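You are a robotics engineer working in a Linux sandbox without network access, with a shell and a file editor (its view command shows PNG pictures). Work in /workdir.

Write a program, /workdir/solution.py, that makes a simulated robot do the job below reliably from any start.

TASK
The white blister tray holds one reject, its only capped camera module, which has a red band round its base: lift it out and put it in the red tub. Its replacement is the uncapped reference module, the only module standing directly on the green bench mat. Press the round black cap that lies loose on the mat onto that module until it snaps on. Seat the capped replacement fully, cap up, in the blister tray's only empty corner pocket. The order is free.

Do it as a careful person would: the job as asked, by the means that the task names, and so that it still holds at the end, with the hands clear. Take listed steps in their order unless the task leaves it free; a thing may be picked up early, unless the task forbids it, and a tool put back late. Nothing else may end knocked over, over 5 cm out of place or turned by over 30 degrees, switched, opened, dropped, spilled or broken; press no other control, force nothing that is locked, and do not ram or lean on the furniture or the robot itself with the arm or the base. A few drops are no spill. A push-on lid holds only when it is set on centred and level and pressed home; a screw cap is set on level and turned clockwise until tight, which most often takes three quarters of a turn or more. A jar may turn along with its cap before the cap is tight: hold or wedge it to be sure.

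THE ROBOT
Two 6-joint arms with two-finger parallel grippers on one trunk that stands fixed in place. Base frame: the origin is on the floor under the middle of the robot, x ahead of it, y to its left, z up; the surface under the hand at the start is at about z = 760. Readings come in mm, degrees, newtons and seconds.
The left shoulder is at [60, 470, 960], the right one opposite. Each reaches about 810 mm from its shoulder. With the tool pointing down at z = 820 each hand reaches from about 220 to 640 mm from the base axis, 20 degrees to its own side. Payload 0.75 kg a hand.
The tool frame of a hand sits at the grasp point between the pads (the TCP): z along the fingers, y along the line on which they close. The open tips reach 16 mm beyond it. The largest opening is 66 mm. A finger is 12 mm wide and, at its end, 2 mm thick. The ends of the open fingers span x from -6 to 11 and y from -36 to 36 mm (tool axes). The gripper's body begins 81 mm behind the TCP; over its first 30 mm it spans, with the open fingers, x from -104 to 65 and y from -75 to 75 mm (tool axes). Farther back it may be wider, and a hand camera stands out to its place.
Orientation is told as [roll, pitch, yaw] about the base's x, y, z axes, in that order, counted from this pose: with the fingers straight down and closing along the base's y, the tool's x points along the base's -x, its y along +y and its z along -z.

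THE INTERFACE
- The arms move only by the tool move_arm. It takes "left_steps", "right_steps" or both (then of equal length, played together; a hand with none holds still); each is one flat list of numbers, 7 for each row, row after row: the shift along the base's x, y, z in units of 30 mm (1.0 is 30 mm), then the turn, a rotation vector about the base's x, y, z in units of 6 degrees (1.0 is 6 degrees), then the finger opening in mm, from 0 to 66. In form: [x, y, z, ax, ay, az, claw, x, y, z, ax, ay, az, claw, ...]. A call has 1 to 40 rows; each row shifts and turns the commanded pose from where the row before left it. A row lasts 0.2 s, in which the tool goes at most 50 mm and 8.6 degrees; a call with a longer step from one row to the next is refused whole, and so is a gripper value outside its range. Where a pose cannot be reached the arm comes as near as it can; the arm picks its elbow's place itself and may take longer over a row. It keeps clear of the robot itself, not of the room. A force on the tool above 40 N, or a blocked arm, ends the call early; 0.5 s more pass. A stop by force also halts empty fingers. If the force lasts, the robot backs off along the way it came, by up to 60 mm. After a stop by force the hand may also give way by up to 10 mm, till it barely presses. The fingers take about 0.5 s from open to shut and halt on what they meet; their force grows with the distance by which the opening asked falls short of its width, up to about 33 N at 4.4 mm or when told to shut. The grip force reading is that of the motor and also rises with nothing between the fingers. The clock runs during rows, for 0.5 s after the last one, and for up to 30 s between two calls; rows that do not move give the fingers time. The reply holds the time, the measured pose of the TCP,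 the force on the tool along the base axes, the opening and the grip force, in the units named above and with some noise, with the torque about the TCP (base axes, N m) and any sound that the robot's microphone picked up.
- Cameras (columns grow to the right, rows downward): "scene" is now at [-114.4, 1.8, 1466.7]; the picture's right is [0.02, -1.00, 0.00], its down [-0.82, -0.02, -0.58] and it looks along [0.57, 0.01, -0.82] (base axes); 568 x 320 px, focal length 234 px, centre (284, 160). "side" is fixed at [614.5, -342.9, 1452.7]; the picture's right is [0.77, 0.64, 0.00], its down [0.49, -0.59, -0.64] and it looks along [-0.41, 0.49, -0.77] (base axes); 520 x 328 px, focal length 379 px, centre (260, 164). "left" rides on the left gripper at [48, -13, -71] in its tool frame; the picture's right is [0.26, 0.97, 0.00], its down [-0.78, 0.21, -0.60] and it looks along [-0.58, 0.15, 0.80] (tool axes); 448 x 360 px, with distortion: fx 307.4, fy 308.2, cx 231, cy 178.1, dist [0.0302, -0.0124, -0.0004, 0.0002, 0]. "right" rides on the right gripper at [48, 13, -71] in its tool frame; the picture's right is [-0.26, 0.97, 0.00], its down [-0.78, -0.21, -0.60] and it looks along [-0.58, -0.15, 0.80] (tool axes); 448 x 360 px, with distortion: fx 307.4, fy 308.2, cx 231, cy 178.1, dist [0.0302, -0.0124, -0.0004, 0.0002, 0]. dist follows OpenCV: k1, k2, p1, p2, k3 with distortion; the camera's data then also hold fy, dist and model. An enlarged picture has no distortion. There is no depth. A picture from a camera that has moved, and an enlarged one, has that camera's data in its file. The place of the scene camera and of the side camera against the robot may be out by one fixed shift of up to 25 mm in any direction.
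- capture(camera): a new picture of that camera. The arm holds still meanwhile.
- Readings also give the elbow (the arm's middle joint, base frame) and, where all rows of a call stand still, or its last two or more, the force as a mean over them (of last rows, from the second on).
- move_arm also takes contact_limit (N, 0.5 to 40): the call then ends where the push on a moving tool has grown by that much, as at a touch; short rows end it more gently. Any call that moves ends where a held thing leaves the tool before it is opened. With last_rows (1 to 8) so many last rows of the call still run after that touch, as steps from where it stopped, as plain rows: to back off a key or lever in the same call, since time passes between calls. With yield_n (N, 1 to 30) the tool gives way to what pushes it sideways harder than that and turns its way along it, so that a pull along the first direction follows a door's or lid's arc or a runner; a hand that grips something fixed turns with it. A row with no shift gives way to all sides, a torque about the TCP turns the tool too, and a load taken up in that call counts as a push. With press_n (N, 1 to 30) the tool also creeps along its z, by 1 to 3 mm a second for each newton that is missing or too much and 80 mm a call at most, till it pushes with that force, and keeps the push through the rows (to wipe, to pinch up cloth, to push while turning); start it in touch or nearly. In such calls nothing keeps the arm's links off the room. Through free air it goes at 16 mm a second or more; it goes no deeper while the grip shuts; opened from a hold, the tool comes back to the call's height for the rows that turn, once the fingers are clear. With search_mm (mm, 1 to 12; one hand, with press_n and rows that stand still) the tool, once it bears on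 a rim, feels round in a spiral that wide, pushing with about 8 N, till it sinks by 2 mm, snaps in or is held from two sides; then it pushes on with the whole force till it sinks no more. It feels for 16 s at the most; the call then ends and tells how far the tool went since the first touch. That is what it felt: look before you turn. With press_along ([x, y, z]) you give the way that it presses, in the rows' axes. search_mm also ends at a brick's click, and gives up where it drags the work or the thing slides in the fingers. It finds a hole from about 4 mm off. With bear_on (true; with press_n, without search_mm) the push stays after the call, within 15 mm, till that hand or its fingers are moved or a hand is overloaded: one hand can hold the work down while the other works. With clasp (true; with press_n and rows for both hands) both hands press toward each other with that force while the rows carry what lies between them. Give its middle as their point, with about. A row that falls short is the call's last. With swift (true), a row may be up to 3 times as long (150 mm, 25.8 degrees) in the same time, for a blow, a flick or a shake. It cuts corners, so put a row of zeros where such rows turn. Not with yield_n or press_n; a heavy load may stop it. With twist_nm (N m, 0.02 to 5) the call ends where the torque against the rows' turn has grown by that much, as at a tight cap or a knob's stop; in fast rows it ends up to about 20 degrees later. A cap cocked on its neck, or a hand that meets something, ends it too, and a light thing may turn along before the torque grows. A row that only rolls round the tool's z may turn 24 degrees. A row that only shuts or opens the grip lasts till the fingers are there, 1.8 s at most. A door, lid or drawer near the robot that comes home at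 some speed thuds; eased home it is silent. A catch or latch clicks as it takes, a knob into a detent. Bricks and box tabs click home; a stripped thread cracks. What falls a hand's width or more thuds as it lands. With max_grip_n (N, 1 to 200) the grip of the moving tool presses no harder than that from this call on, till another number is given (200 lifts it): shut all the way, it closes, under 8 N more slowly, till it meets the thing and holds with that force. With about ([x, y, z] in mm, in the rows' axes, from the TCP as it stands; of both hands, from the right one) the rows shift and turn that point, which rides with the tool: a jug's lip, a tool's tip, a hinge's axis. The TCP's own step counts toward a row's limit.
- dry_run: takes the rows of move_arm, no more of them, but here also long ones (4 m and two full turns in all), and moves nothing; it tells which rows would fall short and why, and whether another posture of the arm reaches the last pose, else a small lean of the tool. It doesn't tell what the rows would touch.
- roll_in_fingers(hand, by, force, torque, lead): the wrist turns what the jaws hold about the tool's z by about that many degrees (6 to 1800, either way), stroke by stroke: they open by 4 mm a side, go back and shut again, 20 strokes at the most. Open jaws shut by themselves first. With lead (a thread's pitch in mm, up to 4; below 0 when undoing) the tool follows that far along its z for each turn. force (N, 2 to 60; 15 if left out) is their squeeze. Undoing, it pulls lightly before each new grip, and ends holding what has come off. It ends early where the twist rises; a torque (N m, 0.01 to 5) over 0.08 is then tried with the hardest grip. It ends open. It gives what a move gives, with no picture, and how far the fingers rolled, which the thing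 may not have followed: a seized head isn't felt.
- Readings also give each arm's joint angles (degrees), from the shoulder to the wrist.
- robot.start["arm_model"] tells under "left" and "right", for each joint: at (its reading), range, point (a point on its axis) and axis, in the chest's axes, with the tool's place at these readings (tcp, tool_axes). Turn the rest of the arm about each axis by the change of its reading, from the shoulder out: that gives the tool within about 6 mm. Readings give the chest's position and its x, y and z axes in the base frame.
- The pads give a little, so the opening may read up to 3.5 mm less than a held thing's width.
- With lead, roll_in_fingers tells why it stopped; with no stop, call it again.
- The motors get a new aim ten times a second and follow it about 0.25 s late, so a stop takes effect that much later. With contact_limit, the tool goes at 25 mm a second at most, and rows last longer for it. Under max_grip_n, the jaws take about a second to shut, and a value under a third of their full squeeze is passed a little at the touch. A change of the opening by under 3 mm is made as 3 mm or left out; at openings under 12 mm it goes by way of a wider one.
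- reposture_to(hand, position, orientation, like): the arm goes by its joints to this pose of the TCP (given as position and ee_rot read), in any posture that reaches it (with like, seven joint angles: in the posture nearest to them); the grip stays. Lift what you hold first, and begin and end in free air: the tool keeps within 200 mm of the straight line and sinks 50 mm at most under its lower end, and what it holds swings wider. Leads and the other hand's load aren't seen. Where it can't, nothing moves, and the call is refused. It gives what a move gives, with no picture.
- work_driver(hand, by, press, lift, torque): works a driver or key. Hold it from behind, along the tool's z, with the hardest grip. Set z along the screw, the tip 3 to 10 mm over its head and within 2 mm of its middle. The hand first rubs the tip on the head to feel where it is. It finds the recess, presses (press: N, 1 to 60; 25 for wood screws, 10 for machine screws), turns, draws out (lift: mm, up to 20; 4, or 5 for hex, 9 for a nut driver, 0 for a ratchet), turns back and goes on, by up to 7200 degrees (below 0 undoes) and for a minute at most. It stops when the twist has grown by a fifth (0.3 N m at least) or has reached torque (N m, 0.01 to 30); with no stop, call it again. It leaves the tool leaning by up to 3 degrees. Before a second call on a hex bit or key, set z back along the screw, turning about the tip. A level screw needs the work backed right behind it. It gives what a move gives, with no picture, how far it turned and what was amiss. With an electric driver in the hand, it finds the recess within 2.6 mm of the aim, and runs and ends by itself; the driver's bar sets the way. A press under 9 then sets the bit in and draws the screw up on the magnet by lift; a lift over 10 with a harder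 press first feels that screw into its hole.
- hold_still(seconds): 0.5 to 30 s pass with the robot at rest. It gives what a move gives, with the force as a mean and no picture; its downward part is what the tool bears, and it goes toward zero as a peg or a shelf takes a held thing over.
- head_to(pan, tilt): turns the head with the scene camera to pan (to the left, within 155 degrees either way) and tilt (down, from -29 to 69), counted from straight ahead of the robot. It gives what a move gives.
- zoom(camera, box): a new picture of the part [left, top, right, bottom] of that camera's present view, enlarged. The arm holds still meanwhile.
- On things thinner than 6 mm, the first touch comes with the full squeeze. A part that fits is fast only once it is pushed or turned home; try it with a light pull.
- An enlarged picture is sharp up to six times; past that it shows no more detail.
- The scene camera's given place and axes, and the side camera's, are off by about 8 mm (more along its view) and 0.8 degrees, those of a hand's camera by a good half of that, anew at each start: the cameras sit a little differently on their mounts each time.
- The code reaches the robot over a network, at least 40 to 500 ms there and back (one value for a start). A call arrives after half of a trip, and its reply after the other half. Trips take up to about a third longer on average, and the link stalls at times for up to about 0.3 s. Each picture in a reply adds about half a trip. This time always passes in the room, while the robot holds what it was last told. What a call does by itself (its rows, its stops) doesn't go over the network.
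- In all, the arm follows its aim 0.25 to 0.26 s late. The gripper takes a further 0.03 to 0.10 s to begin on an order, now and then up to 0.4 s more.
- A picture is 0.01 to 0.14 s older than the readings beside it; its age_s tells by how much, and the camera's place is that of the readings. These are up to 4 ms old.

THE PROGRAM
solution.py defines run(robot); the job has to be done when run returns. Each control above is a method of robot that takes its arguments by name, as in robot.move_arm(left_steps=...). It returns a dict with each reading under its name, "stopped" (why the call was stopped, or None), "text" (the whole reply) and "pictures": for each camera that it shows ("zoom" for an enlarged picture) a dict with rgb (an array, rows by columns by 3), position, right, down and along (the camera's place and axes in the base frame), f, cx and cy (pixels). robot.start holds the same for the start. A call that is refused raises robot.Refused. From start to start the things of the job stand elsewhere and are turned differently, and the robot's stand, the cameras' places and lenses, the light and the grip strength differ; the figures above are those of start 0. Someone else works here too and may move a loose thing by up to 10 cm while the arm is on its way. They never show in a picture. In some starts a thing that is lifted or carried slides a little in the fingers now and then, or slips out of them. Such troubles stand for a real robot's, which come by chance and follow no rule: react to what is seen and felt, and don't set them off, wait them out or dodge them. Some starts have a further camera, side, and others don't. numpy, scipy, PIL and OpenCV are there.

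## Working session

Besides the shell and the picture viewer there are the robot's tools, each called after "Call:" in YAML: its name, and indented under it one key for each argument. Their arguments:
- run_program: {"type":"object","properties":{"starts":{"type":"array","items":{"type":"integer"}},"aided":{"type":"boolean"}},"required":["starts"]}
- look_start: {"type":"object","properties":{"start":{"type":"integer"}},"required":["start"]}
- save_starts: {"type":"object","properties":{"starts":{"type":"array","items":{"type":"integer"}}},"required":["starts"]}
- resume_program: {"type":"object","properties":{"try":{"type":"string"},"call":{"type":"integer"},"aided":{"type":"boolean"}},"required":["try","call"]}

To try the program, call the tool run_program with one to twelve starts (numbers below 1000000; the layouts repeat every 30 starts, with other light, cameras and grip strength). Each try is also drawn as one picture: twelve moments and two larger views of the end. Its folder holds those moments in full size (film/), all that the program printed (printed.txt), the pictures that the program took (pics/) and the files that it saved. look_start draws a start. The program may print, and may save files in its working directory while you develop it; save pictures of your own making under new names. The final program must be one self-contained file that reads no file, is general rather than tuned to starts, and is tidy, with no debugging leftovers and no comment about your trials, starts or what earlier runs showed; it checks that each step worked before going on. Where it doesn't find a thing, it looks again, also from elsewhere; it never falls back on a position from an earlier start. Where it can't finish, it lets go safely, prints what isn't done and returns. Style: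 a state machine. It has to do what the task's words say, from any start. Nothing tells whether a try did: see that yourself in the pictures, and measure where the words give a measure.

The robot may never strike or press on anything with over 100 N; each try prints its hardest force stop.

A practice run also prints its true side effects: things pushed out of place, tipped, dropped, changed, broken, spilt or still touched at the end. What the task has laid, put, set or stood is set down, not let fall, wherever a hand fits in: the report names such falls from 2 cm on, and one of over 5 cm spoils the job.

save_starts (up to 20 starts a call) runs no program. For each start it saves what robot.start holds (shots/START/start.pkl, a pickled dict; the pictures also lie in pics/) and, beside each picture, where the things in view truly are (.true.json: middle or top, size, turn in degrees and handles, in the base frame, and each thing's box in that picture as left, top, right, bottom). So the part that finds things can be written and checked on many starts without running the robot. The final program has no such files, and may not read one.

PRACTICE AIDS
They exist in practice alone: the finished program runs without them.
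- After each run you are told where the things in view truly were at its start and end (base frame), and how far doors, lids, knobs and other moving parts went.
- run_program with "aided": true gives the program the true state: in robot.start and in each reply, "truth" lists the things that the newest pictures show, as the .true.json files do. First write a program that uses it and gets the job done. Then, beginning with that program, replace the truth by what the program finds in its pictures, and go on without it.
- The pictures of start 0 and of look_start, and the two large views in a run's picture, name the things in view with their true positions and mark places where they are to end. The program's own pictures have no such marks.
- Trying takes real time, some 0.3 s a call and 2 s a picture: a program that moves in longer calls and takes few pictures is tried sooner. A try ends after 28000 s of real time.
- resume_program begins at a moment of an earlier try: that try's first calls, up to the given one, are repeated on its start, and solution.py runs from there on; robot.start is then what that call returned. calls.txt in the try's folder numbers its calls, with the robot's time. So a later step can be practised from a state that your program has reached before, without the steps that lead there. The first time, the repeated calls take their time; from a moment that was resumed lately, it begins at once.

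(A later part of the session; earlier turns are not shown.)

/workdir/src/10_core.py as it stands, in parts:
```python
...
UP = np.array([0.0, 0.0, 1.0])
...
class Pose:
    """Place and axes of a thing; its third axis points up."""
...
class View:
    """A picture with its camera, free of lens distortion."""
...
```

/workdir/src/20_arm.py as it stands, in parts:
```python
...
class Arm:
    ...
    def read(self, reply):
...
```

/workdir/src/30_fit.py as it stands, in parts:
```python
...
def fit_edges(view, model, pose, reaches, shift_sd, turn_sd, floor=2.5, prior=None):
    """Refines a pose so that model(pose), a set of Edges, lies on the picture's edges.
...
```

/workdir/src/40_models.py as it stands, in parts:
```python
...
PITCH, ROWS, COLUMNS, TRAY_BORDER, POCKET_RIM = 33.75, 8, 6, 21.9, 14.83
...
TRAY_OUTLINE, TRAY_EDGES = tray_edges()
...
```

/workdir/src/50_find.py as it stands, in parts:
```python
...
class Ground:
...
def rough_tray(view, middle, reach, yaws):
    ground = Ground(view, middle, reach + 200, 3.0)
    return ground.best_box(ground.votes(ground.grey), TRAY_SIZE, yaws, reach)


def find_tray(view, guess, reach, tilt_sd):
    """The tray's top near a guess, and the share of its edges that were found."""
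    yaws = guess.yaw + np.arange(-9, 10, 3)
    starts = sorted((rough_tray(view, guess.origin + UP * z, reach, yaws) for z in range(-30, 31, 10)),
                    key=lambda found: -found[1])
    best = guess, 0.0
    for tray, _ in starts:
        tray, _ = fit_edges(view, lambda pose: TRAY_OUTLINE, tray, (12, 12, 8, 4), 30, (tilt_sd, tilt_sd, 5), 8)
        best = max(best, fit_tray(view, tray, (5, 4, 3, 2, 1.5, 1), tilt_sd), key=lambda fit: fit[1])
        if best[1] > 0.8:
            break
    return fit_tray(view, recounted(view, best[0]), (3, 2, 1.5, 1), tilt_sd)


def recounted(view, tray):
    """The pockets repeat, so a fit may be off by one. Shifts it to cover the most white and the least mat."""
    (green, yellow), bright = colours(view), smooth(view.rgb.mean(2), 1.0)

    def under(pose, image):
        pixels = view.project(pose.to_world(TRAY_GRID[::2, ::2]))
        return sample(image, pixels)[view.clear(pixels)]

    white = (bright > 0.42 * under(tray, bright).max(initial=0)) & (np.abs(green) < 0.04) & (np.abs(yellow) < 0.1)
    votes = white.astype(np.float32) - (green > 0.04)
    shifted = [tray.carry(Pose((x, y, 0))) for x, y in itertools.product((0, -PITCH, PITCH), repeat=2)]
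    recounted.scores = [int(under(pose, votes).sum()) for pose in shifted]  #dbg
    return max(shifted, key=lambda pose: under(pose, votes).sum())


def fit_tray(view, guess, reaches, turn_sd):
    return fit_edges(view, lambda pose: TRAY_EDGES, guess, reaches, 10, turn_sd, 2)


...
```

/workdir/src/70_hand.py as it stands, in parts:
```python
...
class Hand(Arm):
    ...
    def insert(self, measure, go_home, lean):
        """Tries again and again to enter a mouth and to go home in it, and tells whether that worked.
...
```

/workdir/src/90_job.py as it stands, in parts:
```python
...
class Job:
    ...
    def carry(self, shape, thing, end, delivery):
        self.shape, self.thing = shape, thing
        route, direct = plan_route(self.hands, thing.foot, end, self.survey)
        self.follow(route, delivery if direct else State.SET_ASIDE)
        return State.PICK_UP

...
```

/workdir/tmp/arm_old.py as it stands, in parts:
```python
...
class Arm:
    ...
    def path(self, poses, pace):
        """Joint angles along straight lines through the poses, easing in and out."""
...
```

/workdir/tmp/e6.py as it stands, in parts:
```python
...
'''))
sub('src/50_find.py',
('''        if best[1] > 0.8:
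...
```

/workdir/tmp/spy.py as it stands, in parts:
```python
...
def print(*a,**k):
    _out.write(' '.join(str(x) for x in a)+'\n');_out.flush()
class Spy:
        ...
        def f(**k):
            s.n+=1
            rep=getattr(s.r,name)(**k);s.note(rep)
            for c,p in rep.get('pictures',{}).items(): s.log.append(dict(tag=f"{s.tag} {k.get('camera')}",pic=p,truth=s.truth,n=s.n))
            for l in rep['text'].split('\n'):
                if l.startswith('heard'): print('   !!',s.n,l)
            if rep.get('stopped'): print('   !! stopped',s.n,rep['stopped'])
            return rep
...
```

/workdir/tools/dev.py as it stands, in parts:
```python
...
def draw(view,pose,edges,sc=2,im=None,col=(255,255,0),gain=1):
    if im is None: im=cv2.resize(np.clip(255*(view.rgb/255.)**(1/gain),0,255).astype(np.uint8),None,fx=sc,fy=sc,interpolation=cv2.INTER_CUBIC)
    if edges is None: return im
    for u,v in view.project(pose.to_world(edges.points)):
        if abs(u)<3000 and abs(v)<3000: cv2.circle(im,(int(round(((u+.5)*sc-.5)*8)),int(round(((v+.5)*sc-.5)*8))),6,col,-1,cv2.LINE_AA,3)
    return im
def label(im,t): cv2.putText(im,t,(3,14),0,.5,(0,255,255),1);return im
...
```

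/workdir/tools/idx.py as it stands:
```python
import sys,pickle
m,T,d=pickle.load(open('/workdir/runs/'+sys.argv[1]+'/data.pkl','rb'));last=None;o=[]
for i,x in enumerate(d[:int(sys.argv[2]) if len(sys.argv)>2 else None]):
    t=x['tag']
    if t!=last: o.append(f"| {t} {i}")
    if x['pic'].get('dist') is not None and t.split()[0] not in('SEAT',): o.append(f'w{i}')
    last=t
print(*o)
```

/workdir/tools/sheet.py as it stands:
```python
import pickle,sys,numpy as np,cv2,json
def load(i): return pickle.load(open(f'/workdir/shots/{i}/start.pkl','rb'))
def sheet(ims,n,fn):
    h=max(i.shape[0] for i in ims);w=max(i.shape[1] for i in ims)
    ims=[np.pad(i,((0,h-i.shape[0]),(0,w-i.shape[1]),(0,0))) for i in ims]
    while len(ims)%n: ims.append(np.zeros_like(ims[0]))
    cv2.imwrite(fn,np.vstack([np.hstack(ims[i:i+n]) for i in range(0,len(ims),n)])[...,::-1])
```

```bash
cd /workdir; sed -n '/== SEAT/,/== DISCARD/p' runs/030_start37/log.txt | cut -c1-170 | grep -v "take\|adv" | head -90; echo ------; sed -n '1,/== SEAT/p' runs/030_start49/log.txt | cut -c1-170 | grep -v "adv" | head -90
```

```text
== SEAT t=85
  tray [ 547.86 -147.20  765.92] [ 0.04 -0.04  1.00] [329, 595, 198, -45, 346, -217, 216, 474, 91] 0.66
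  seat [-58.01 -25.24  37.68] [-0.02 -0.01 -0.00] 0.65 T[-17 -25  58] None 1
  seat [-16.68 -10.82  39.33] [ 0.00  0.00  0.00] 0.62 T[-2 17 59] None 1
  seat [-12.67  -6.73  30.41] [ 0.01  0.00  0.00] 0.63 T[-3 22 50] None 1
  seat [-9.37 -4.31 21.67] [ 0.00  0.00  0.00] 0.69 T[-2 26 41] None 1
  seat [-6.19 -1.67  9.57] [ 0.00 -0.00 -0.00] 0.72 T[-2 30 29] None 1
  seat [-2.34  0.27  5.06] [ 0.00 -0.00 -0.00] 0.71 T[  0  34  25] None 1
  seat [-2.61 -1.09 28.37] [ 0.00 -0.00 -0.00] 0.65 T[-1 34 48] None 1
  seat [-16.05  -7.82  41.93] [-0.00 -0.00 -0.00] 0.62 T[-4 19 62] None 0
  seat [-13.91  -3.96  30.26] [-0.00 -0.00 -0.00] 0.66 T[-6 23 50] None 0
  seat [-10.41  -3.58  17.93] [ 0.00 -0.00 -0.00] 0.68 T[-3 25 38] None 1
  seat [-5.22 -3.08 10.45] [ 0.00 -0.00 -0.00] 0.71 T[  0  30  30] None 1
  seat [-2.30 -1.15  6.04] [ 0.00 -0.00 -0.00] 0.71 T[  1  33  25] None 1
  seat [ 1.11  1.24 -3.72] [ 0.00 -0.00 -0.00] 0.75 T[  1  37  16] None 1
    snk right [-0.00  0.20 -3.49] [ 0.72 -0.09  0.09] 556
  lower 3.4 [ 1.90  1.80  5.50]
    snk right [-0.00  0.20 -3.49] [-0.06 -0.12  0.19] 557
  lower 3.3 [ 1.50  1.60  4.90]
    snk right [-0.00  0.20 -3.49] [ 0.56 -0.37  3.09] 556
  lower 0.4 [ -9.50 -10.50   6.20]
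    snk right [-0.00  0.20 -3.49] [ 0.28 -0.21  3.29] 557
  lower 0.2 [-6.60 -6.20  9.90]
  seat [  2.63   1.77 -10.83] [-0.00 -0.00 -0.00] 0.68 T[  2  38   9] None 0
  push 3 [434.50 -56.40 793.40] [  2.70   3.00  14.50] False
== SURVEY t=124
  tub [ 357.68   57.80  759.99] 0.93 [0.31, 0.96, 0.4]
  identify capped module [(array([447.00, -25.00]), 0.69)]
  darkened [ 0.00  0.00  0.00  0.00]
survey [ 559.84 -146.48  771.00] [ 357.68   57.80  759.99] capped module[444 -27]
route left 9.8 SEAT [(628, -30, 24), (655, 0, 24)]
TRUE rou[435 -48 777]/0 ref[435 -48 770]/0 red[ 432 -153  771]/0 rej[ 345   36  777]/0
== PICK_UP t=128
  tray [ 540.53 -178.45  769.95] [-0.04 -0.02  1.00] [1972, 742, 1159, 1128, 16, 331, 1445, 449, 701] 0.81
  cand capped module [436.38 -48.38 769.92] [434.66 -44.27 761.13] [-0.04 -0.03  1.00] 0.98
  band 0.58 grip [ 4.14 -0.19 17.44] 1 23.8
== SEAT t=152
  tray [ 547.54 -179.56  775.14] [-0.05 -0.03  1.00] [717, 240, 0, 5, -288, -654, 532, 130, -70] 0.81
  seat [-26.80  -9.76  38.93] [ 0.01 -0.02 -0.00] 0.8 T[-22  16  60] None 1
  seat [-18.91  -7.56  39.92] [ 0.01 -0.00 -0.00] 0.84 T[-15  11  60] None 1
  seat [-14.04  -4.77  29.20] [ 0.01  0.00  0.00] 0.81 T[-10   9  49] None 1
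  seat [-10.78  -4.08  19.01] [ 0.01  0.00  0.00] 0.81 T[-8  6 39] None 1
  seat [-3.43 -2.41 12.38] [ 0.00  0.00  0.00] 0.78 T[-2  1 32] None 0
  seat [-3.50 -0.24  5.08] [ 0.01 -0.00 -0.00] 0.74 T[-1  3 25] None 0
  seat [ 2.24 -0.05 -3.89] [ 0.07 -0.01 -0.00] 0.72 T[ 3 -3 16] None 4
    snk left [-0.00  0.19 -3.49] [-1.91  0.01 -2.51] 670
  lower 6.0 [  8.30 -12.70   6.80]
    snk left [-0.00  0.19 -3.49] [-1.30 -0.16  2.59] 668
  lower 0.9 [ 15.60 -23.20  11.40]
  seat [  0.72   0.45 -10.36] [-0.01 -0.01 -0.00] 0.65 T[ 1 -1 10] None 0
  push 3 [429.40 -84.10 789.10] [ 16.20 -23.50  14.80] False
== SURVEY t=175
  tub [ 357.64   57.82  759.99] 0.92 [0.26, 1.0, 0.39]
  identify capped module []
  darkened [ 0.28  0.00  0.00  0.00]
survey [ 560.33 -146.83  771.00] [ 357.64   57.82  759.99] None[434 -64]
  seated? (0, 5) 0.78 [ 1.39 -1.35 23.05]
route right 1.3 DISCARD [(511, 0, 16), (606, 0, 16)]
TRUE rou[433 -87 778]/0 ref[433 -87 771]/0 red[ 433 -154  771]/0 rej[ 345   36  777]/0
== PICK_UP t=179
  tray [ 544.48 -180.00  763.81] [ 0.04 -0.04  1.00] [1736, 1260, 1105, 1280, 999, 609, 1387, 983, 870] 0.86
  cand capped module [ 427.66 -154.12  771.02] [ 424.77 -154.85  763.45] [ 0.04 -0.04  1.00] 0.95
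== DISCARD t=200
------
== SURVEY t=0
  tub [ 415.44   67.83  759.99] 0.94 [0.36, 0.68, 0.49]
  identify loose cap [(array([ 466.50,  204.50]), 0.42), (array([ 403.50,  173.00]), 0.8)]
  identify uncapped module [(array([ 466.50,  204.50]), 0.62)]
survey [ 486.48 -124.81  771.00] [ 415.44   67.83  759.99] uncapped module[ 468  204] loose cap[ 405  174]
  greys [0.18, 0.19, 0.55]
  seated? (0, 3) 0.78 [ 0.05 -0.29 23.05]
route left 0.0 PRESS_CAP [(454, 0, 20), (487, 0, 20)]
TRUE rou[ 420  180  766]/0 ref[ 483  211  770]/0 red[ 382 -103  771]/0 rej[ 427   72  777]/0
== PICK_UP t=6
left fingers 0.94 [ 2.69 -2.79 -0.85]
  cand loose cap [ 410.66  191.94  768.00] [ 412.22  191.23  759.48] [ 0.02 -0.03  1.00] 1.0
  take [-11.10   8.41  45.42] [ 0.03 -0.02  1.00] (3, 1.0)
  take [-1.61  5.27 30.76] [ 0.03 -0.02  1.00] (3, 1.0)
  take [-4.92  4.07 23.22] [ 0.03 -0.02  1.00] (3, 1.0)
  take [-2.32  1.45 10.36] [ 0.03 -0.02  1.00] (3, 1.0)
  take [-1.53  1.09 -0.77] [ 0.03 -0.02  1.00] (3, 1.0)
  band 0.0 grip [ 4.40 -0.57 14.10] 5 24.0
== PRESS_CAP t=37
  cand uncapped module [ 473.74  218.12  767.07] [ 477.32  215.92  759.48] [ 0.01 -0.01  1.00] 0.95
  press [-5.69 -6.84 43.56] [ 0.01  0.10 -0.01] (3, 0.96) T[-10  -1  40] 0 6
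  press [-16.35 -12.63  63.60] [-0.12 -0.06 -0.01] (8, 0.88) T[-23   0  60] 0 8
  press [-16.55  -5.67  46.80] [-0.12 -0.06 -0.01] (3, 0.89) T[-19   5  42] 0 8
  press [-12.54  -2.66  36.58] [-0.12 -0.06 -0.01] (3, 0.9) T[-14   5  32] 0 7
  press [-4.35 -1.51 29.46] [-0.11 -0.05 -0.01] (3, 0.85) T[-6  2 25] 0 7
  press [-1.59 -1.62 26.11] [-0.11 -0.05 -0.01] (3, 0.79) T[-4  0 22] 0 7
  press [ 6.66 -0.19 44.83] [-0.13 -0.08 -0.01] (3, 0.98) T[ 3 -2 41] 0 9
  press [-13.72  -7.42  62.17] [-0.12 -0.06 -0.01] (3, 0.94) T[-18   3  58] 0 8
  press [-15.31  -5.02  47.82] [-0.12 -0.06 -0.01] (3, 0.93) T[-18   6  43] 0 8
  press [-16.12  -3.92  35.29] [-0.11 -0.06 -0.00] (3, 0.91) T[-18   7  30] 0 7
  press [-2.82 -2.19 30.89] [-0.11 -0.06 -0.01] (3, 0.9) T[-5  1 26] 0 7
  press [-2.78 -1.11 25.58] [-0.11 -0.06 -0.00] (3, 0.8) T[-5  2 21] 0 7
  press [  1.29   0.33  16.46] [-0.10 -0.06 -0.00] (3, 0.87) T[  0   0  11] 0 7
  press [  0.58   0.30  14.12] [-0.01 -0.00  0.00] (3, 0.92) T[ 1  1  9] 0 1
  push 3 [ 485.30  216.30  786.70] [-0.10 -1.40  8.60] False
  push 6 [ 485.30  216.60  786.70] [ 3.00 -3.40 13.10] False
  push 9 [ 485.40  216.90  786.50] [ 7.90 -6.60 17.70] False
  push 12 [ 485.10  217.40  786.50] [ 4.20 -2.30 22.60] False
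  push 15 [ 484.90  217.90  786.40] [11.50 -8.70 28.10] False
PRESS_CAP: the cap was not heard to snap on
== SURVEY t=98
  tub [ 415.49   67.84  759.99] 0.94 [0.34, 0.68, 0.49]
  identify loose cap [(array([ 472.50,  206.00]), 0.75)]
  identify uncapped module []
  darkened [ 0.00  0.00  0.00  0.00]
survey [ 486.48 -124.81  771.00] [ 415.49   67.84  759.99] loose cap[ 478  207]
route left 0.0 PRESS_CAP [(494, 0, 20), (487, 0, 20)]
TRUE rou[ 485  210  778]/0 ref[ 485  210  770]/0 red[ 382 -103  771]/0 rej[ 427   72  777]/0
== PICK_UP t=101
  cand loose cap [ 479.14  216.24  767.97] [ 475.98  217.82  772.00] [ 0.03 -0.02  1.00] 1.0
  take [-8.46  6.38 44.69] [ 0.03 -0.02  1.00] (3, 1.0)
  take [-5.44  6.78 30.82] [ 0.03 -0.02  1.00] (3, 1.0)
  take [-3.51  3.69 21.87] [ 0.03 -0.02  1.00] (3, 1.0)
  take [-0.99  2.84 10.59] [ 0.03 -0.02  1.00] (3, 1.0)
  take [ 0.58 -0.72 -0.21] [ 0.03 -0.02  1.00] (3, 0.99)
  band 0.08 grip [ 6.50 -0.19 18.88] 0 23.4
== PRESS_CAP t=129
  cand uncapped module [ 462.46  226.29  779.57] [ 478.11  216.64  758.51] [ 0.02 -0.01  1.00] 0.93
  press [-35.42 -18.26  60.82] [ 0.01  0.01 -0.00] (3, 0.92) T[-43   4  57] 0 1
  press [-16.82  -9.04  63.57] [-0.12 -0.06 -0.01] (3, 0.93) T[-22   2  60] 0 8
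  press [-14.68  -6.19  46.49] [-0.12 -0.06 -0.01] (3, 0.92) T[-18   3  42] 0 8
  press [-9.25 -4.95 39.67] [-0.12 -0.06 -0.01] (3, 0.93) T[-12   1  35] 0 8
  press [-4.13 -2.43 31.19] [-0.12 -0.06 -0.01] (3, 0.93) T[-6  0 27] 0 8
  press [-2.02 -0.72 24.81] [-0.12 -0.06 -0.01] (3, 0.85) T[-3  1 20] 0 8
  press [  2.09   0.30  15.58] [-0.12 -0.06 -0.01] (3, 0.78) T[ 1 -1 11] 0 8
  press [  0.73   0.30  12.67] [-0.00 -0.00  0.00] (3, 0.84) T[ 0  0  8] 0 1
  push 3 [ 486.70  215.30  791.30] [-0.70  0.40  8.80] False
  push 6 [ 486.40  215.80  791.10] [-1.30  0.00 13.90] False
   !! 117 heard: snap
  push 9 [ 485.80  215.70  789.90] [ 2.00 -1.40 17.60] True
== SURVEY t=164
  tub [ 415.44   67.91  759.99] 0.94 [0.34, 0.63, 0.49]
  identify capped module [(array([ 472.50,  204.50]), 0.82)]
  darkened [ 0.00  0.00  0.00  0.00]
survey [ 486.48 -124.81  771.00] [ 415.44   67.91  759.99] capped module[ 470  203]
route left 0.0 SEAT [(489, 0, 20), (596, 0, 20)]
TRUE rou[ 487  210  777]/0 ref[ 487  210  770]/0 red[ 382 -103  771]/0 rej[ 427   72  777]/0
== PICK_UP t=168
  cand capped module [ 480.25  217.49  766.96] [ 477.19  218.12  758.63] [ 0.03 -0.02  1.00] 1.0
  take [-9.06  7.90 42.80] [ 0.03 -0.02  1.00] (3, 1.0)
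  take [-5.74  6.64 31.71] [ 0.03 -0.02  1.00] (3, 1.0)
  take [-2.02  4.15 22.35] [ 0.03 -0.02  1.00] (3, 1.0)
  take [-1.94  3.17 11.38] [ 0.03 -0.02  1.00] (3, 1.0)
  take [ 0.47 -1.14 -0.59] [ 0.03 -0.02  1.00] (3, 0.99)
  band 0.86 grip [ 5.72 -0.24 16.69] 0 23.7
== SEAT t=196
```

```bash
cd /workdir; cat tools/dev.py; cat tools/pics.py; python3 tools/idx.py runs/030_start37 | head -30; ls tmp/*.py
```

```text
import sys,pickle,json,glob,os
for f in sorted(glob.glob('/workdir/src/*.py')): exec(compile(open(f).read(),f,'exec'))
np.set_printoptions(precision=2,suppress=True,linewidth=200)
sys.path.insert(0,'/workdir/tools')
from sheet import sheet
def draw(view,pose,edges,sc=2,im=None,col=(255,255,0),gain=1):
    if im is None: im=cv2.resize(np.clip(255*(view.rgb/255.)**(1/gain),0,255).astype(np.uint8),None,fx=sc,fy=sc,interpolation=cv2.INTER_CUBIC)
    if edges is None: return im
    for u,v in view.project(pose.to_world(edges.points)):
        if abs(u)<3000 and abs(v)<3000: cv2.circle(im,(int(round(((u+.5)*sc-.5)*8)),int(round(((v+.5)*sc-.5)*8))),6,col,-1,cv2.LINE_AA,3)
    return im
def label(im,t): cv2.putText(im,t,(3,14),0,.5,(0,255,255),1);return im
def filepic(fn):
    p=json.load(open(fn[:-4]+'.json'));p['rgb']=cv2.imread(fn)[...,::-1].copy();return p
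def rectify(view,pose,x0,x1,y0,y1,res,z=0):
    X,Y=np.meshgrid(np.arange(x0,x1,res),np.arange(y0,y1,res),indexing='ij')
    return sample(view.rgb,view.project(pose.to_world(np.stack([X,Y,np.full_like(X,z)],-1))))
import sys,pickle,re;sys.path.insert(0,'/workdir/tools')
from sheet import *
# usage: pics.py out ncols run:regex[:slice] ...
ims=[]
for spec in sys.argv[3:]:
    run,rx,*sl=spec.split('@')
    m,T,data=pickle.load(open('runs/'+run+'/data.pkl','rb'))
    sel=[(i,d) for i,d in enumerate(data) if re.search(rx,d['tag']+(' wide' if d['pic'].get('dist') is not None else ' zoom'))]
    if sl: sel=eval('sel['+sl[0]+']')
    for i,d in sel:
        im=d['pic']['rgb'].copy();cv2.putText(im,f"{run[4:]} {i} n{d.get('n')} {d['tag']}",(3,12),0,.42,(255,255,0),1);ims.append(im)
sheet(ims,int(sys.argv[2]),sys.argv[1]);print(len(ims))
tmp/an.py
tmp/an2.py
tmp/arm_old.py
tmp/collect.py
tmp/e1.py
tmp/e2.py
tmp/e3.py
tmp/e4.py
tmp/e5.py
tmp/e6.py
tmp/ent.py
tmp/expA.py
tmp/expB.py
tmp/expC.py
tmp/expD.py
tmp/expE.py
tmp/expF.py
tmp/expG.py
tmp/expH.py
tmp/expI.py
tmp/expJ.py
tmp/expK.py
tmp/expM.py
tmp/expN.py
tmp/expO.py
tmp/expP.py
tmp/expQ.py
tmp/g1.py
tmp/g2.py
tmp/g3.py
tmp/g4.py
tmp/g5.py
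tmp/h1.py
tmp/h2.py
tmp/h3.py
tmp/h4.py
tmp/h5.py
tmp/h6.py
tmp/h7.py
tmp/h8.py
tmp/h9.py
tmp/i1.py
tmp/i2.py
tmp/i3.py
tmp/i4.py
tmp/i5.py
tmp/i6.py
tmp/j1.py
tmp/j2.py
tmp/k1.py
tmp/k2.py
tmp/k3.py
tmp/k4.py
tmp/k5.py
tmp/k6.py
tmp/k7.py
tmp/k8.py
tmp/lay.py
tmp/lib.py
tmp/m1.py
tmp/n1.py
tmp/n2.py
tmp/n3.py
tmp/n4.py
tmp/n5.py
tmp/n6.py
tmp/o1.py
tmp/o2.py
tmp/o3.py
tmp/o4.py
tmp/o5.py
tmp/o6.py
tmp/o7.py
tmp/o8.py
tmp/p1.py
tmp/q1.py
tmp/q2.py
tmp/spy.py
tmp/watch.pyTraceback (most recent call last):
  File "/workdir/tools/idx.py", line 2, in <module>
    m,T,d=pickle.load(open('/workdir/runs/'+sys.argv[1]+'/data.pkl','rb'));last=None;o=[]
                      ~~~~^^^^^^^^^^^^^^^^^^^^^^^^^^^^^^^^^^^^^^^^^^^^^^^
FileNotFoundError: [Errno 2] No such file or directory: '/workdir/runs/runs/030_start37/data.pkl'
```

```bash
cd /workdir; cat > tmp/r1.py <<'E'
exec(open('/workdir/tools/dev.py').read())
import builtins
ims=[];cases=[]
for run in sorted(glob.glob('runs/029_*')+glob.glob('runs/030_*')):
    m,T,data=pickle.load(open(run+'/data.pkl','rb'))
    for i,d in enumerate(data):
        if 'tray' in d: cases.append((run[5:],i,d['tag'],d['pic'],d['tray']))
pickle.dump(cases,open('tmp/traycases.pkl','wb'))
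print(len(cases))
for run,i,tag,pic,(mask,o,a) in cases:
    if not (run in('030_start37','029_start44') and 'SEAT' in tag): continue
    v=View(pic);v.hidden=np.unpackbits(mask)[:v.height*v.width].reshape(v.height,v.width)*255
    g=Pose(o,a)
    st=sorted((rough_tray(v, g.origin + UP * z, 60, g.yaw + np.arange(-9, 10, 3)) for z in range(-30, 31, 10)),key=lambda f:-f[1])
    print(run,i,'guess',o)
    for t,s in st: print('   ',t.origin,round(t.yaw),round(s,2))
    p,s=find_tray(v,g,60,3.0);print(p.origin,s,recounted.scores)
    im=draw(v,p,TRAY_EDGES,sc=1.4);im=draw(v,g,TRAY_OUTLINE,sc=1.4,im=im,col=(255,0,255));im=draw(v,st[0][0],TRAY_OUTLINE,sc=1.4,im=im,col=(0,255,255));ims.append(im)
sheet(ims,2,'tmp/a.png')
E
python3 tmp/r1.py
```

```text
47
029_start44 49 guess [ 541.89 -209.6   787.52]
    [ 569.89 -157.6   757.52] 9 0.16
    [ 563.89 -154.6   767.52] 9 0.16
    [ 557.89 -160.6   777.52] 9 0.14
    [ 551.89 -175.6   787.52] 9 0.12
    [ 548.89 -184.6   797.52] 9 0.11
    [ 542.89 -199.6   807.52] 9 0.1
    [ 539.89 -208.6   817.52] 9 0.09
[ 549.36 -216.03  782.48] 0.8576271186440678 [697, 911, 288, 440, 778, -92, 569, 681, 271]
030_start37 39 guess [ 547.4  -172.18  775.79]
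    [ 566.4  -135.18  745.79] 4 0.12
    [ 563.4  -144.18  755.79] 4 0.11
    [ 560.4  -117.18  765.79] 10 0.1
    [ 536.4  -114.18  805.79] 1 0.1
    [ 554.4  -120.18  775.79] 10 0.1
    [ 551.4  -132.18  785.79] 10 0.09
    [ 542.4  -114.18  795.79] 1 0.09
[ 547.86 -147.2   765.92] 0.660958904109589 [329, 595, 198, -45, 346, -217, 216, 474, 91]
030_start37 80 guess [ 552.37 -168.11  768.92]
    [ 562.37 -191.11  738.92] -5 0.32
    [ 538.37 -176.11  778.92] -5 0.3
    [ 556.37 -188.11  748.92] -5 0.3
    [ 550.37 -185.11  758.92] -5 0.27
    [ 535.37 -155.11  788.92] -5 0.27
    [ 541.37 -185.11  768.92] -8 0.27
    [ 535.37 -155.11  798.92] 4 0.17
[ 547.54 -179.56  775.14] 0.8063241106719368 [717, 240, 0, 5, -288, -654, 532, 130, -70]
```

View /workdir/tmp/a.png

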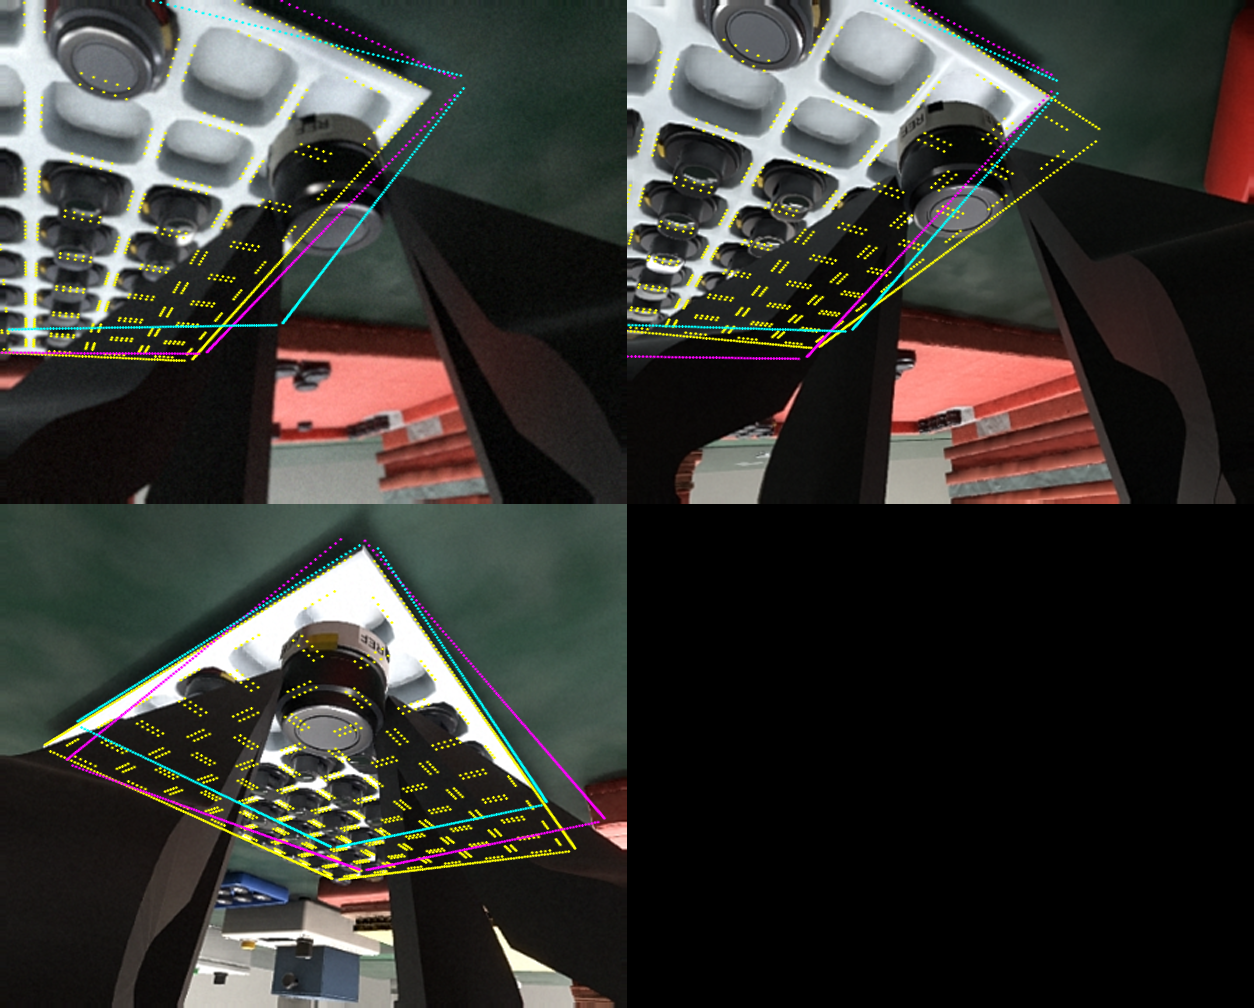

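```bash
cd /workdir; cp -r src src_bak_030; python3 - <<'E'
import sys;sys.path.insert(0,'tools');from ed import sub
sub('src/50_find.py',('''    starts = sorted((rough_tray(view, guess.origin + UP * z, reach, yaws) for z in range(-30, 31, 10)),
                    key=lambda found: -found[1])
    best = guess, 0.0
    for tray, _ in starts:
        tray, _ = fit_edges(view, lambda pose: TRAY_OUTLINE, tray, (12, 12, 8, 4), 30, (tilt_sd, tilt_sd, 5), 8)
        best = max(best, fit_tray(view, tray, (5, 4, 3, 2, 1.5, 1), tilt_sd), key=lambda fit: fit[1])
        if best[1] > 0.8:
            break
    return fit_tray(view, recounted(view, best[0]), (3, 2, 1.5, 1), tilt_sd)
''','''    starts = sorted((rough_tray(view, guess.origin + UP * z, reach, yaws) for z in range(-30, 31, 10)),
                    key=lambda found: -found[1])
    best = guess, 0.0
    for tray in [tray for tray, _ in starts] + [guess]:
        tray, _ = fit_edges(view, lambda pose: TRAY_OUTLINE, tray, (12, 12, 8, 4), 30, (tilt_sd, tilt_sd, 5), 8)
        tray, _ = fit_tray(view, tray, (5, 4, 3, 2, 1.5, 1), tilt_sd)
        best = max(best, fit_tray(view, recounted(view, tray), (3, 2, 1.5, 1), tilt_sd), key=lambda fit: fit[1])
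        if best[1] > 0.8:
            break
    return best
'''),('''    """The pockets repeat, so a fit may be off by one. Shifts it to cover the most white and the least mat."""''','''    """The pockets repeat, so a fit may be off by some. Shifts it to cover the most white and the least mat."""'''),
('''itertools.product((0, -PITCH, PITCH), repeat=2)]
    recounted.scores = [int(under(pose, votes).sum()) for pose in shifted]  #dbg
''','''itertools.product(PITCH * np.array([0, -1, 1, -2, 2]), repeat=2)]
    recounted.scores = sorted([int(under(pose, votes).sum()) for pose in shifted])[-3:]  #dbg
'''))
E
cat > tmp/r2.py <<'E'
exec(open('/workdir/tools/dev.py').read())
import time
cases=pickle.load(open('tmp/traycases.pkl','rb'));ims=[]
def outline_share(v,p):
    return fit_edges(v,lambda pose:TRAY_OUTLINE,p,(1.5,),0.01,0.001,8)[1]
for run,i,tag,pic,(mask,o,a) in cases:
    v=View(pic);v.hidden=np.unpackbits(mask)[:v.height*v.width].reshape(v.height,v.width)*255
    g=Pose(o,a);t=time.process_time()
    p,s=find_tray(v,g,60,3.0);t=time.process_time()-t
    recounted(v,p)
    offs=[round(outline_share(v,p.carry(Pose((x,y,0)))),2) for x,y in((0,0),(PITCH,0),(-PITCH,0),(0,PITCH),(0,-PITCH))]
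    print(run,i,tag[:5],(p.origin-o).round(),round(s,2),recounted.scores,offs,round(t,1))
    if 'SEAT' in tag: ims.append(label(draw(v,p,TRAY_OUTLINE,sc=.7),f'{run[4:]} {s:.2f}'))
sheet(ims,5,'tmp/a.png')
E
python3 tmp/r2.py
```

```text
029_start31 44 SEAT  [-6. -8.  1.] 0.81 [546, 652, 713] [0.71, 0.59, 0.49, 0.23, 0.1] 0.3
029_start31 65 PICK_ [ 11. -33.  -7.] 0.86 [1372, 1436, 1797] [0.94, 0.5, 0.63, 0.35, 0.49] 0.3
029_start32 36 SEAT  [ -4.  -2. -15.] 0.9 [413, 424, 469] [1.0, 0.59, 0.97, 0.04, 0.0] 0.5
029_start32 57 PICK_ [-7. -1. -3.] 0.85 [1249, 1443, 1835] [0.94, 0.52, 0.75, 0.34, 0.47] 0.3
029_start34 64 SEAT  [ 4.  0. -5.] 0.83 [481, 651, 727] [0.83, 0.76, 0.6, 0.25, 0.12] 0.3
029_start34 85 PICK_ [  8. -12. -14.] 0.87 [1365, 1370, 1778] [0.99, 0.58, 0.61, 0.35, 0.51] 0.5
029_start36 36 SEAT  [ 16.  11. -10.] 0.73 [452, 614, 700] [0.76, 0.65, 0.48, 0.3, 0.07] 0.9
029_start36 69 PICK_ [ 8. -2.  0.] 0.85 [2065, 2198, 2626] [0.94, 0.45, 0.61, 0.44, 0.51] 0.4
029_start38 38 SEAT  [ 1. -4. -0.] 0.67 [599, 682, 781] [0.75, 0.52, 0.41, 0.26, 0.38] 1.0
029_start38 59 PICK_ [-1. -5.  1.] 0.85 [1585, 1660, 2122] [0.97, 0.62, 0.74, 0.48, 0.33] 0.4
029_start38 69 PICK_ [-0. -2.  2.] 0.85 [1553, 1626, 2088] [0.98, 0.61, 0.75, 0.46, 0.33] 0.4
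029_start40 45 SEAT  [11. 10. -8.] 0.77 [758, 909, 930] [0.68, 0.56, 0.51, 0.14, 0.0] 1.0
029_start40 66 PICK_ [  6. -12.  -3.] 0.87 [124, 160, 222] [0.99, 0.51, 0.66, 0.3, 0.39] 0.6
029_start41 36 SEAT  [ 0. -3. -4.] 0.75 [514, 525, 620] [0.73, 0.23, 0.42, 0.39, 0.53] 1.0
029_start41 57 PICK_ [-26. -13.   1.] 0.84 [1255, 1331, 1617] [0.99, 0.5, 0.69, 0.29, 0.4] 0.3
029_start44 49 SEAT  [ 7. -6. -5.] 0.86 [794, 831, 915] [0.98, 0.03, 0.41, 0.34, 0.52] 0.7
029_start44 70 PICK_ [-2.  7. -0.] 0.82 [1820, 2024, 2495] [0.98, 0.54, 0.7, 0.39, 0.43] 0.3
029_start45 52 SEAT  [ 4. -6. -7.] 0.84 [447, 468, 537] [1.0, 0.31, 0.58, 0.29, 0.0] 0.5
029_start45 73 PICK_ [-4.  1. -3.] 0.85 [1555, 1705, 2123] [0.94, 0.57, 0.77, 0.32, 0.47] 0.3
029_start47 51 SEAT  [ 5. -1. -4.] 0.83 [491, 496, 577] [1.0, 0.39, 0.72, 0.23, 0.0] 0.5
029_start47 72 PICK_ [-2.  9. -0.] 0.85 [1893, 2096, 2609] [0.95, 0.53, 0.72, 0.37, 0.5] 0.3
030_start30 55 SEAT  [ 5.  3. -4.] 0.84 [622, 636, 703] [1.0, 0.21, 0.56, 0.25, 0.0] 0.7
030_start30 76 PICK_ [0. 2. 1.] 0.86 [1837, 1907, 2399] [0.95, 0.57, 0.75, 0.35, 0.46] 0.4
030_start30 86 PICK_ [0. 0. 0.] 0.85 [1845, 1910, 2404] [0.95, 0.57, 0.76, 0.34, 0.42] 0.4
030_start33 38 SEAT  [ 0. -8. -2.] 0.77 [304, 368, 457] [0.66, 0.47, 0.46, 0.34, 0.18] 1.0
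030_start33 59 PICK_ [-14.  -9.  -3.] 0.88 [1912, 1993, 2392] [0.95, 0.5, 0.74, 0.44, 0.5] 0.4
030_start35 37 SEAT  [-2.  0. -6.] 0.83 [445, 455, 540] [1.0, 0.32, 0.57, 0.26, 0.0] 0.7
030_start35 58 PICK_ [-4. -8. -4.] 0.84 [1501, 1550, 1963] [0.95, 0.46, 0.68, 0.33, 0.44] 0.4
030_start37 39 SEAT  [ -2.  -9. -11.] 0.8 [608, 631, 721] [1.0, 0.03, 0.41, 0.43, 0.42] 0.4
030_start37 72 PICK_ [-11. -10.  -5.] 0.81 [1159, 1445, 1971] [0.77, 0.52, 0.44, 0.45, 0.33] 0.3
030_start37 80 SEAT  [ -5. -11.   6.] 0.81 [474, 532, 717] [0.82, 0.64, 0.5, 0.29, 0.41] 0.4
030_start37 101 PICK_ [-11. -43. -10.] 0.86 [1281, 1388, 1736] [0.97, 0.53, 0.71, 0.24, 0.34] 0.3
030_start39 40 SEAT  [9. 9. 0.] 0.89 [511, 520, 607] [1.0, 0.33, 0.63, 0.28, 0.73] 0.5
030_start39 61 PICK_ [3. 9. 2.] 0.87 [1344, 1470, 1879] [0.96, 0.57, 0.76, 0.34, 0.48] 0.3
030_start42 47 SEAT  [-0.  8. -1.] 0.81 [369, 424, 537] [1.0, 0.37, 0.6, 0.32, 0.71] 0.5
030_start42 68 PICK_ [ 1. -3. -1.] 0.87 [1179, 1474, 1896] [0.99, 0.57, 0.72, 0.4, 0.54] 0.3
030_start43 38 SEAT  [-2. -5. -6.] 0.78 [-401, -376, -330] [0.7, 0.45, 0.44, 0.21, 0.26] 0.8
030_start43 59 PICK_ [ 3. 62.  3.] 0.63 [-121, 9, 44] [0.45, 0.16, 0.1, 0.37, 0.6] 0.9
030_start43 69 PICK_ [ 2. 61.  4.] 0.63 [-163, -101, -28] [0.44, 0.15, 0.11, 0.36, 0.62] 0.9
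030_start46 39 SEAT  [3. 8. 7.] 0.81 [901, 943, 1044] [0.85, 0.0, 0.41, 0.49, 0.28] 0.8
030_start46 40 SEAT  [2. 8. 7.] 0.83 [1005, 1022, 1056] [0.91, 0.0, 0.28, 0.62, 0.52] 0.5
030_start46 61 PICK_ [ 9.  9. 10.] 0.87 [1907, 2070, 2582] [0.97, 0.52, 0.67, 0.41, 0.53] 0.3
030_start48 47 SEAT  [ 2. -1. -7.] 0.82 [1120, 1214, 1307] [0.95, 0.04, 0.46, 0.44, 0.62] 0.4
030_start48 68 PICK_ [-1. -6. -3.] 0.86 [1936, 2152, 2689] [0.99, 0.58, 0.7, 0.4, 0.54] 0.3
030_start49 66 SEAT  [ 6.  2. -8.] 0.81 [445, 660, 681] [0.7, 0.58, 0.5, 0.19, 0.0] 0.3
030_start49 99 PICK_ [  8.   5. -18.] 0.88 [1297, 1331, 1579] [0.93, 0.43, 0.49, 0.41, 0.6] 0.9
030_start49 100 PICK_ [ -1.   7. -23.] 0.91 [1692, 1964, 2415] [0.95, 0.61, 0.61, 0.31, 0.52] 0.3
```

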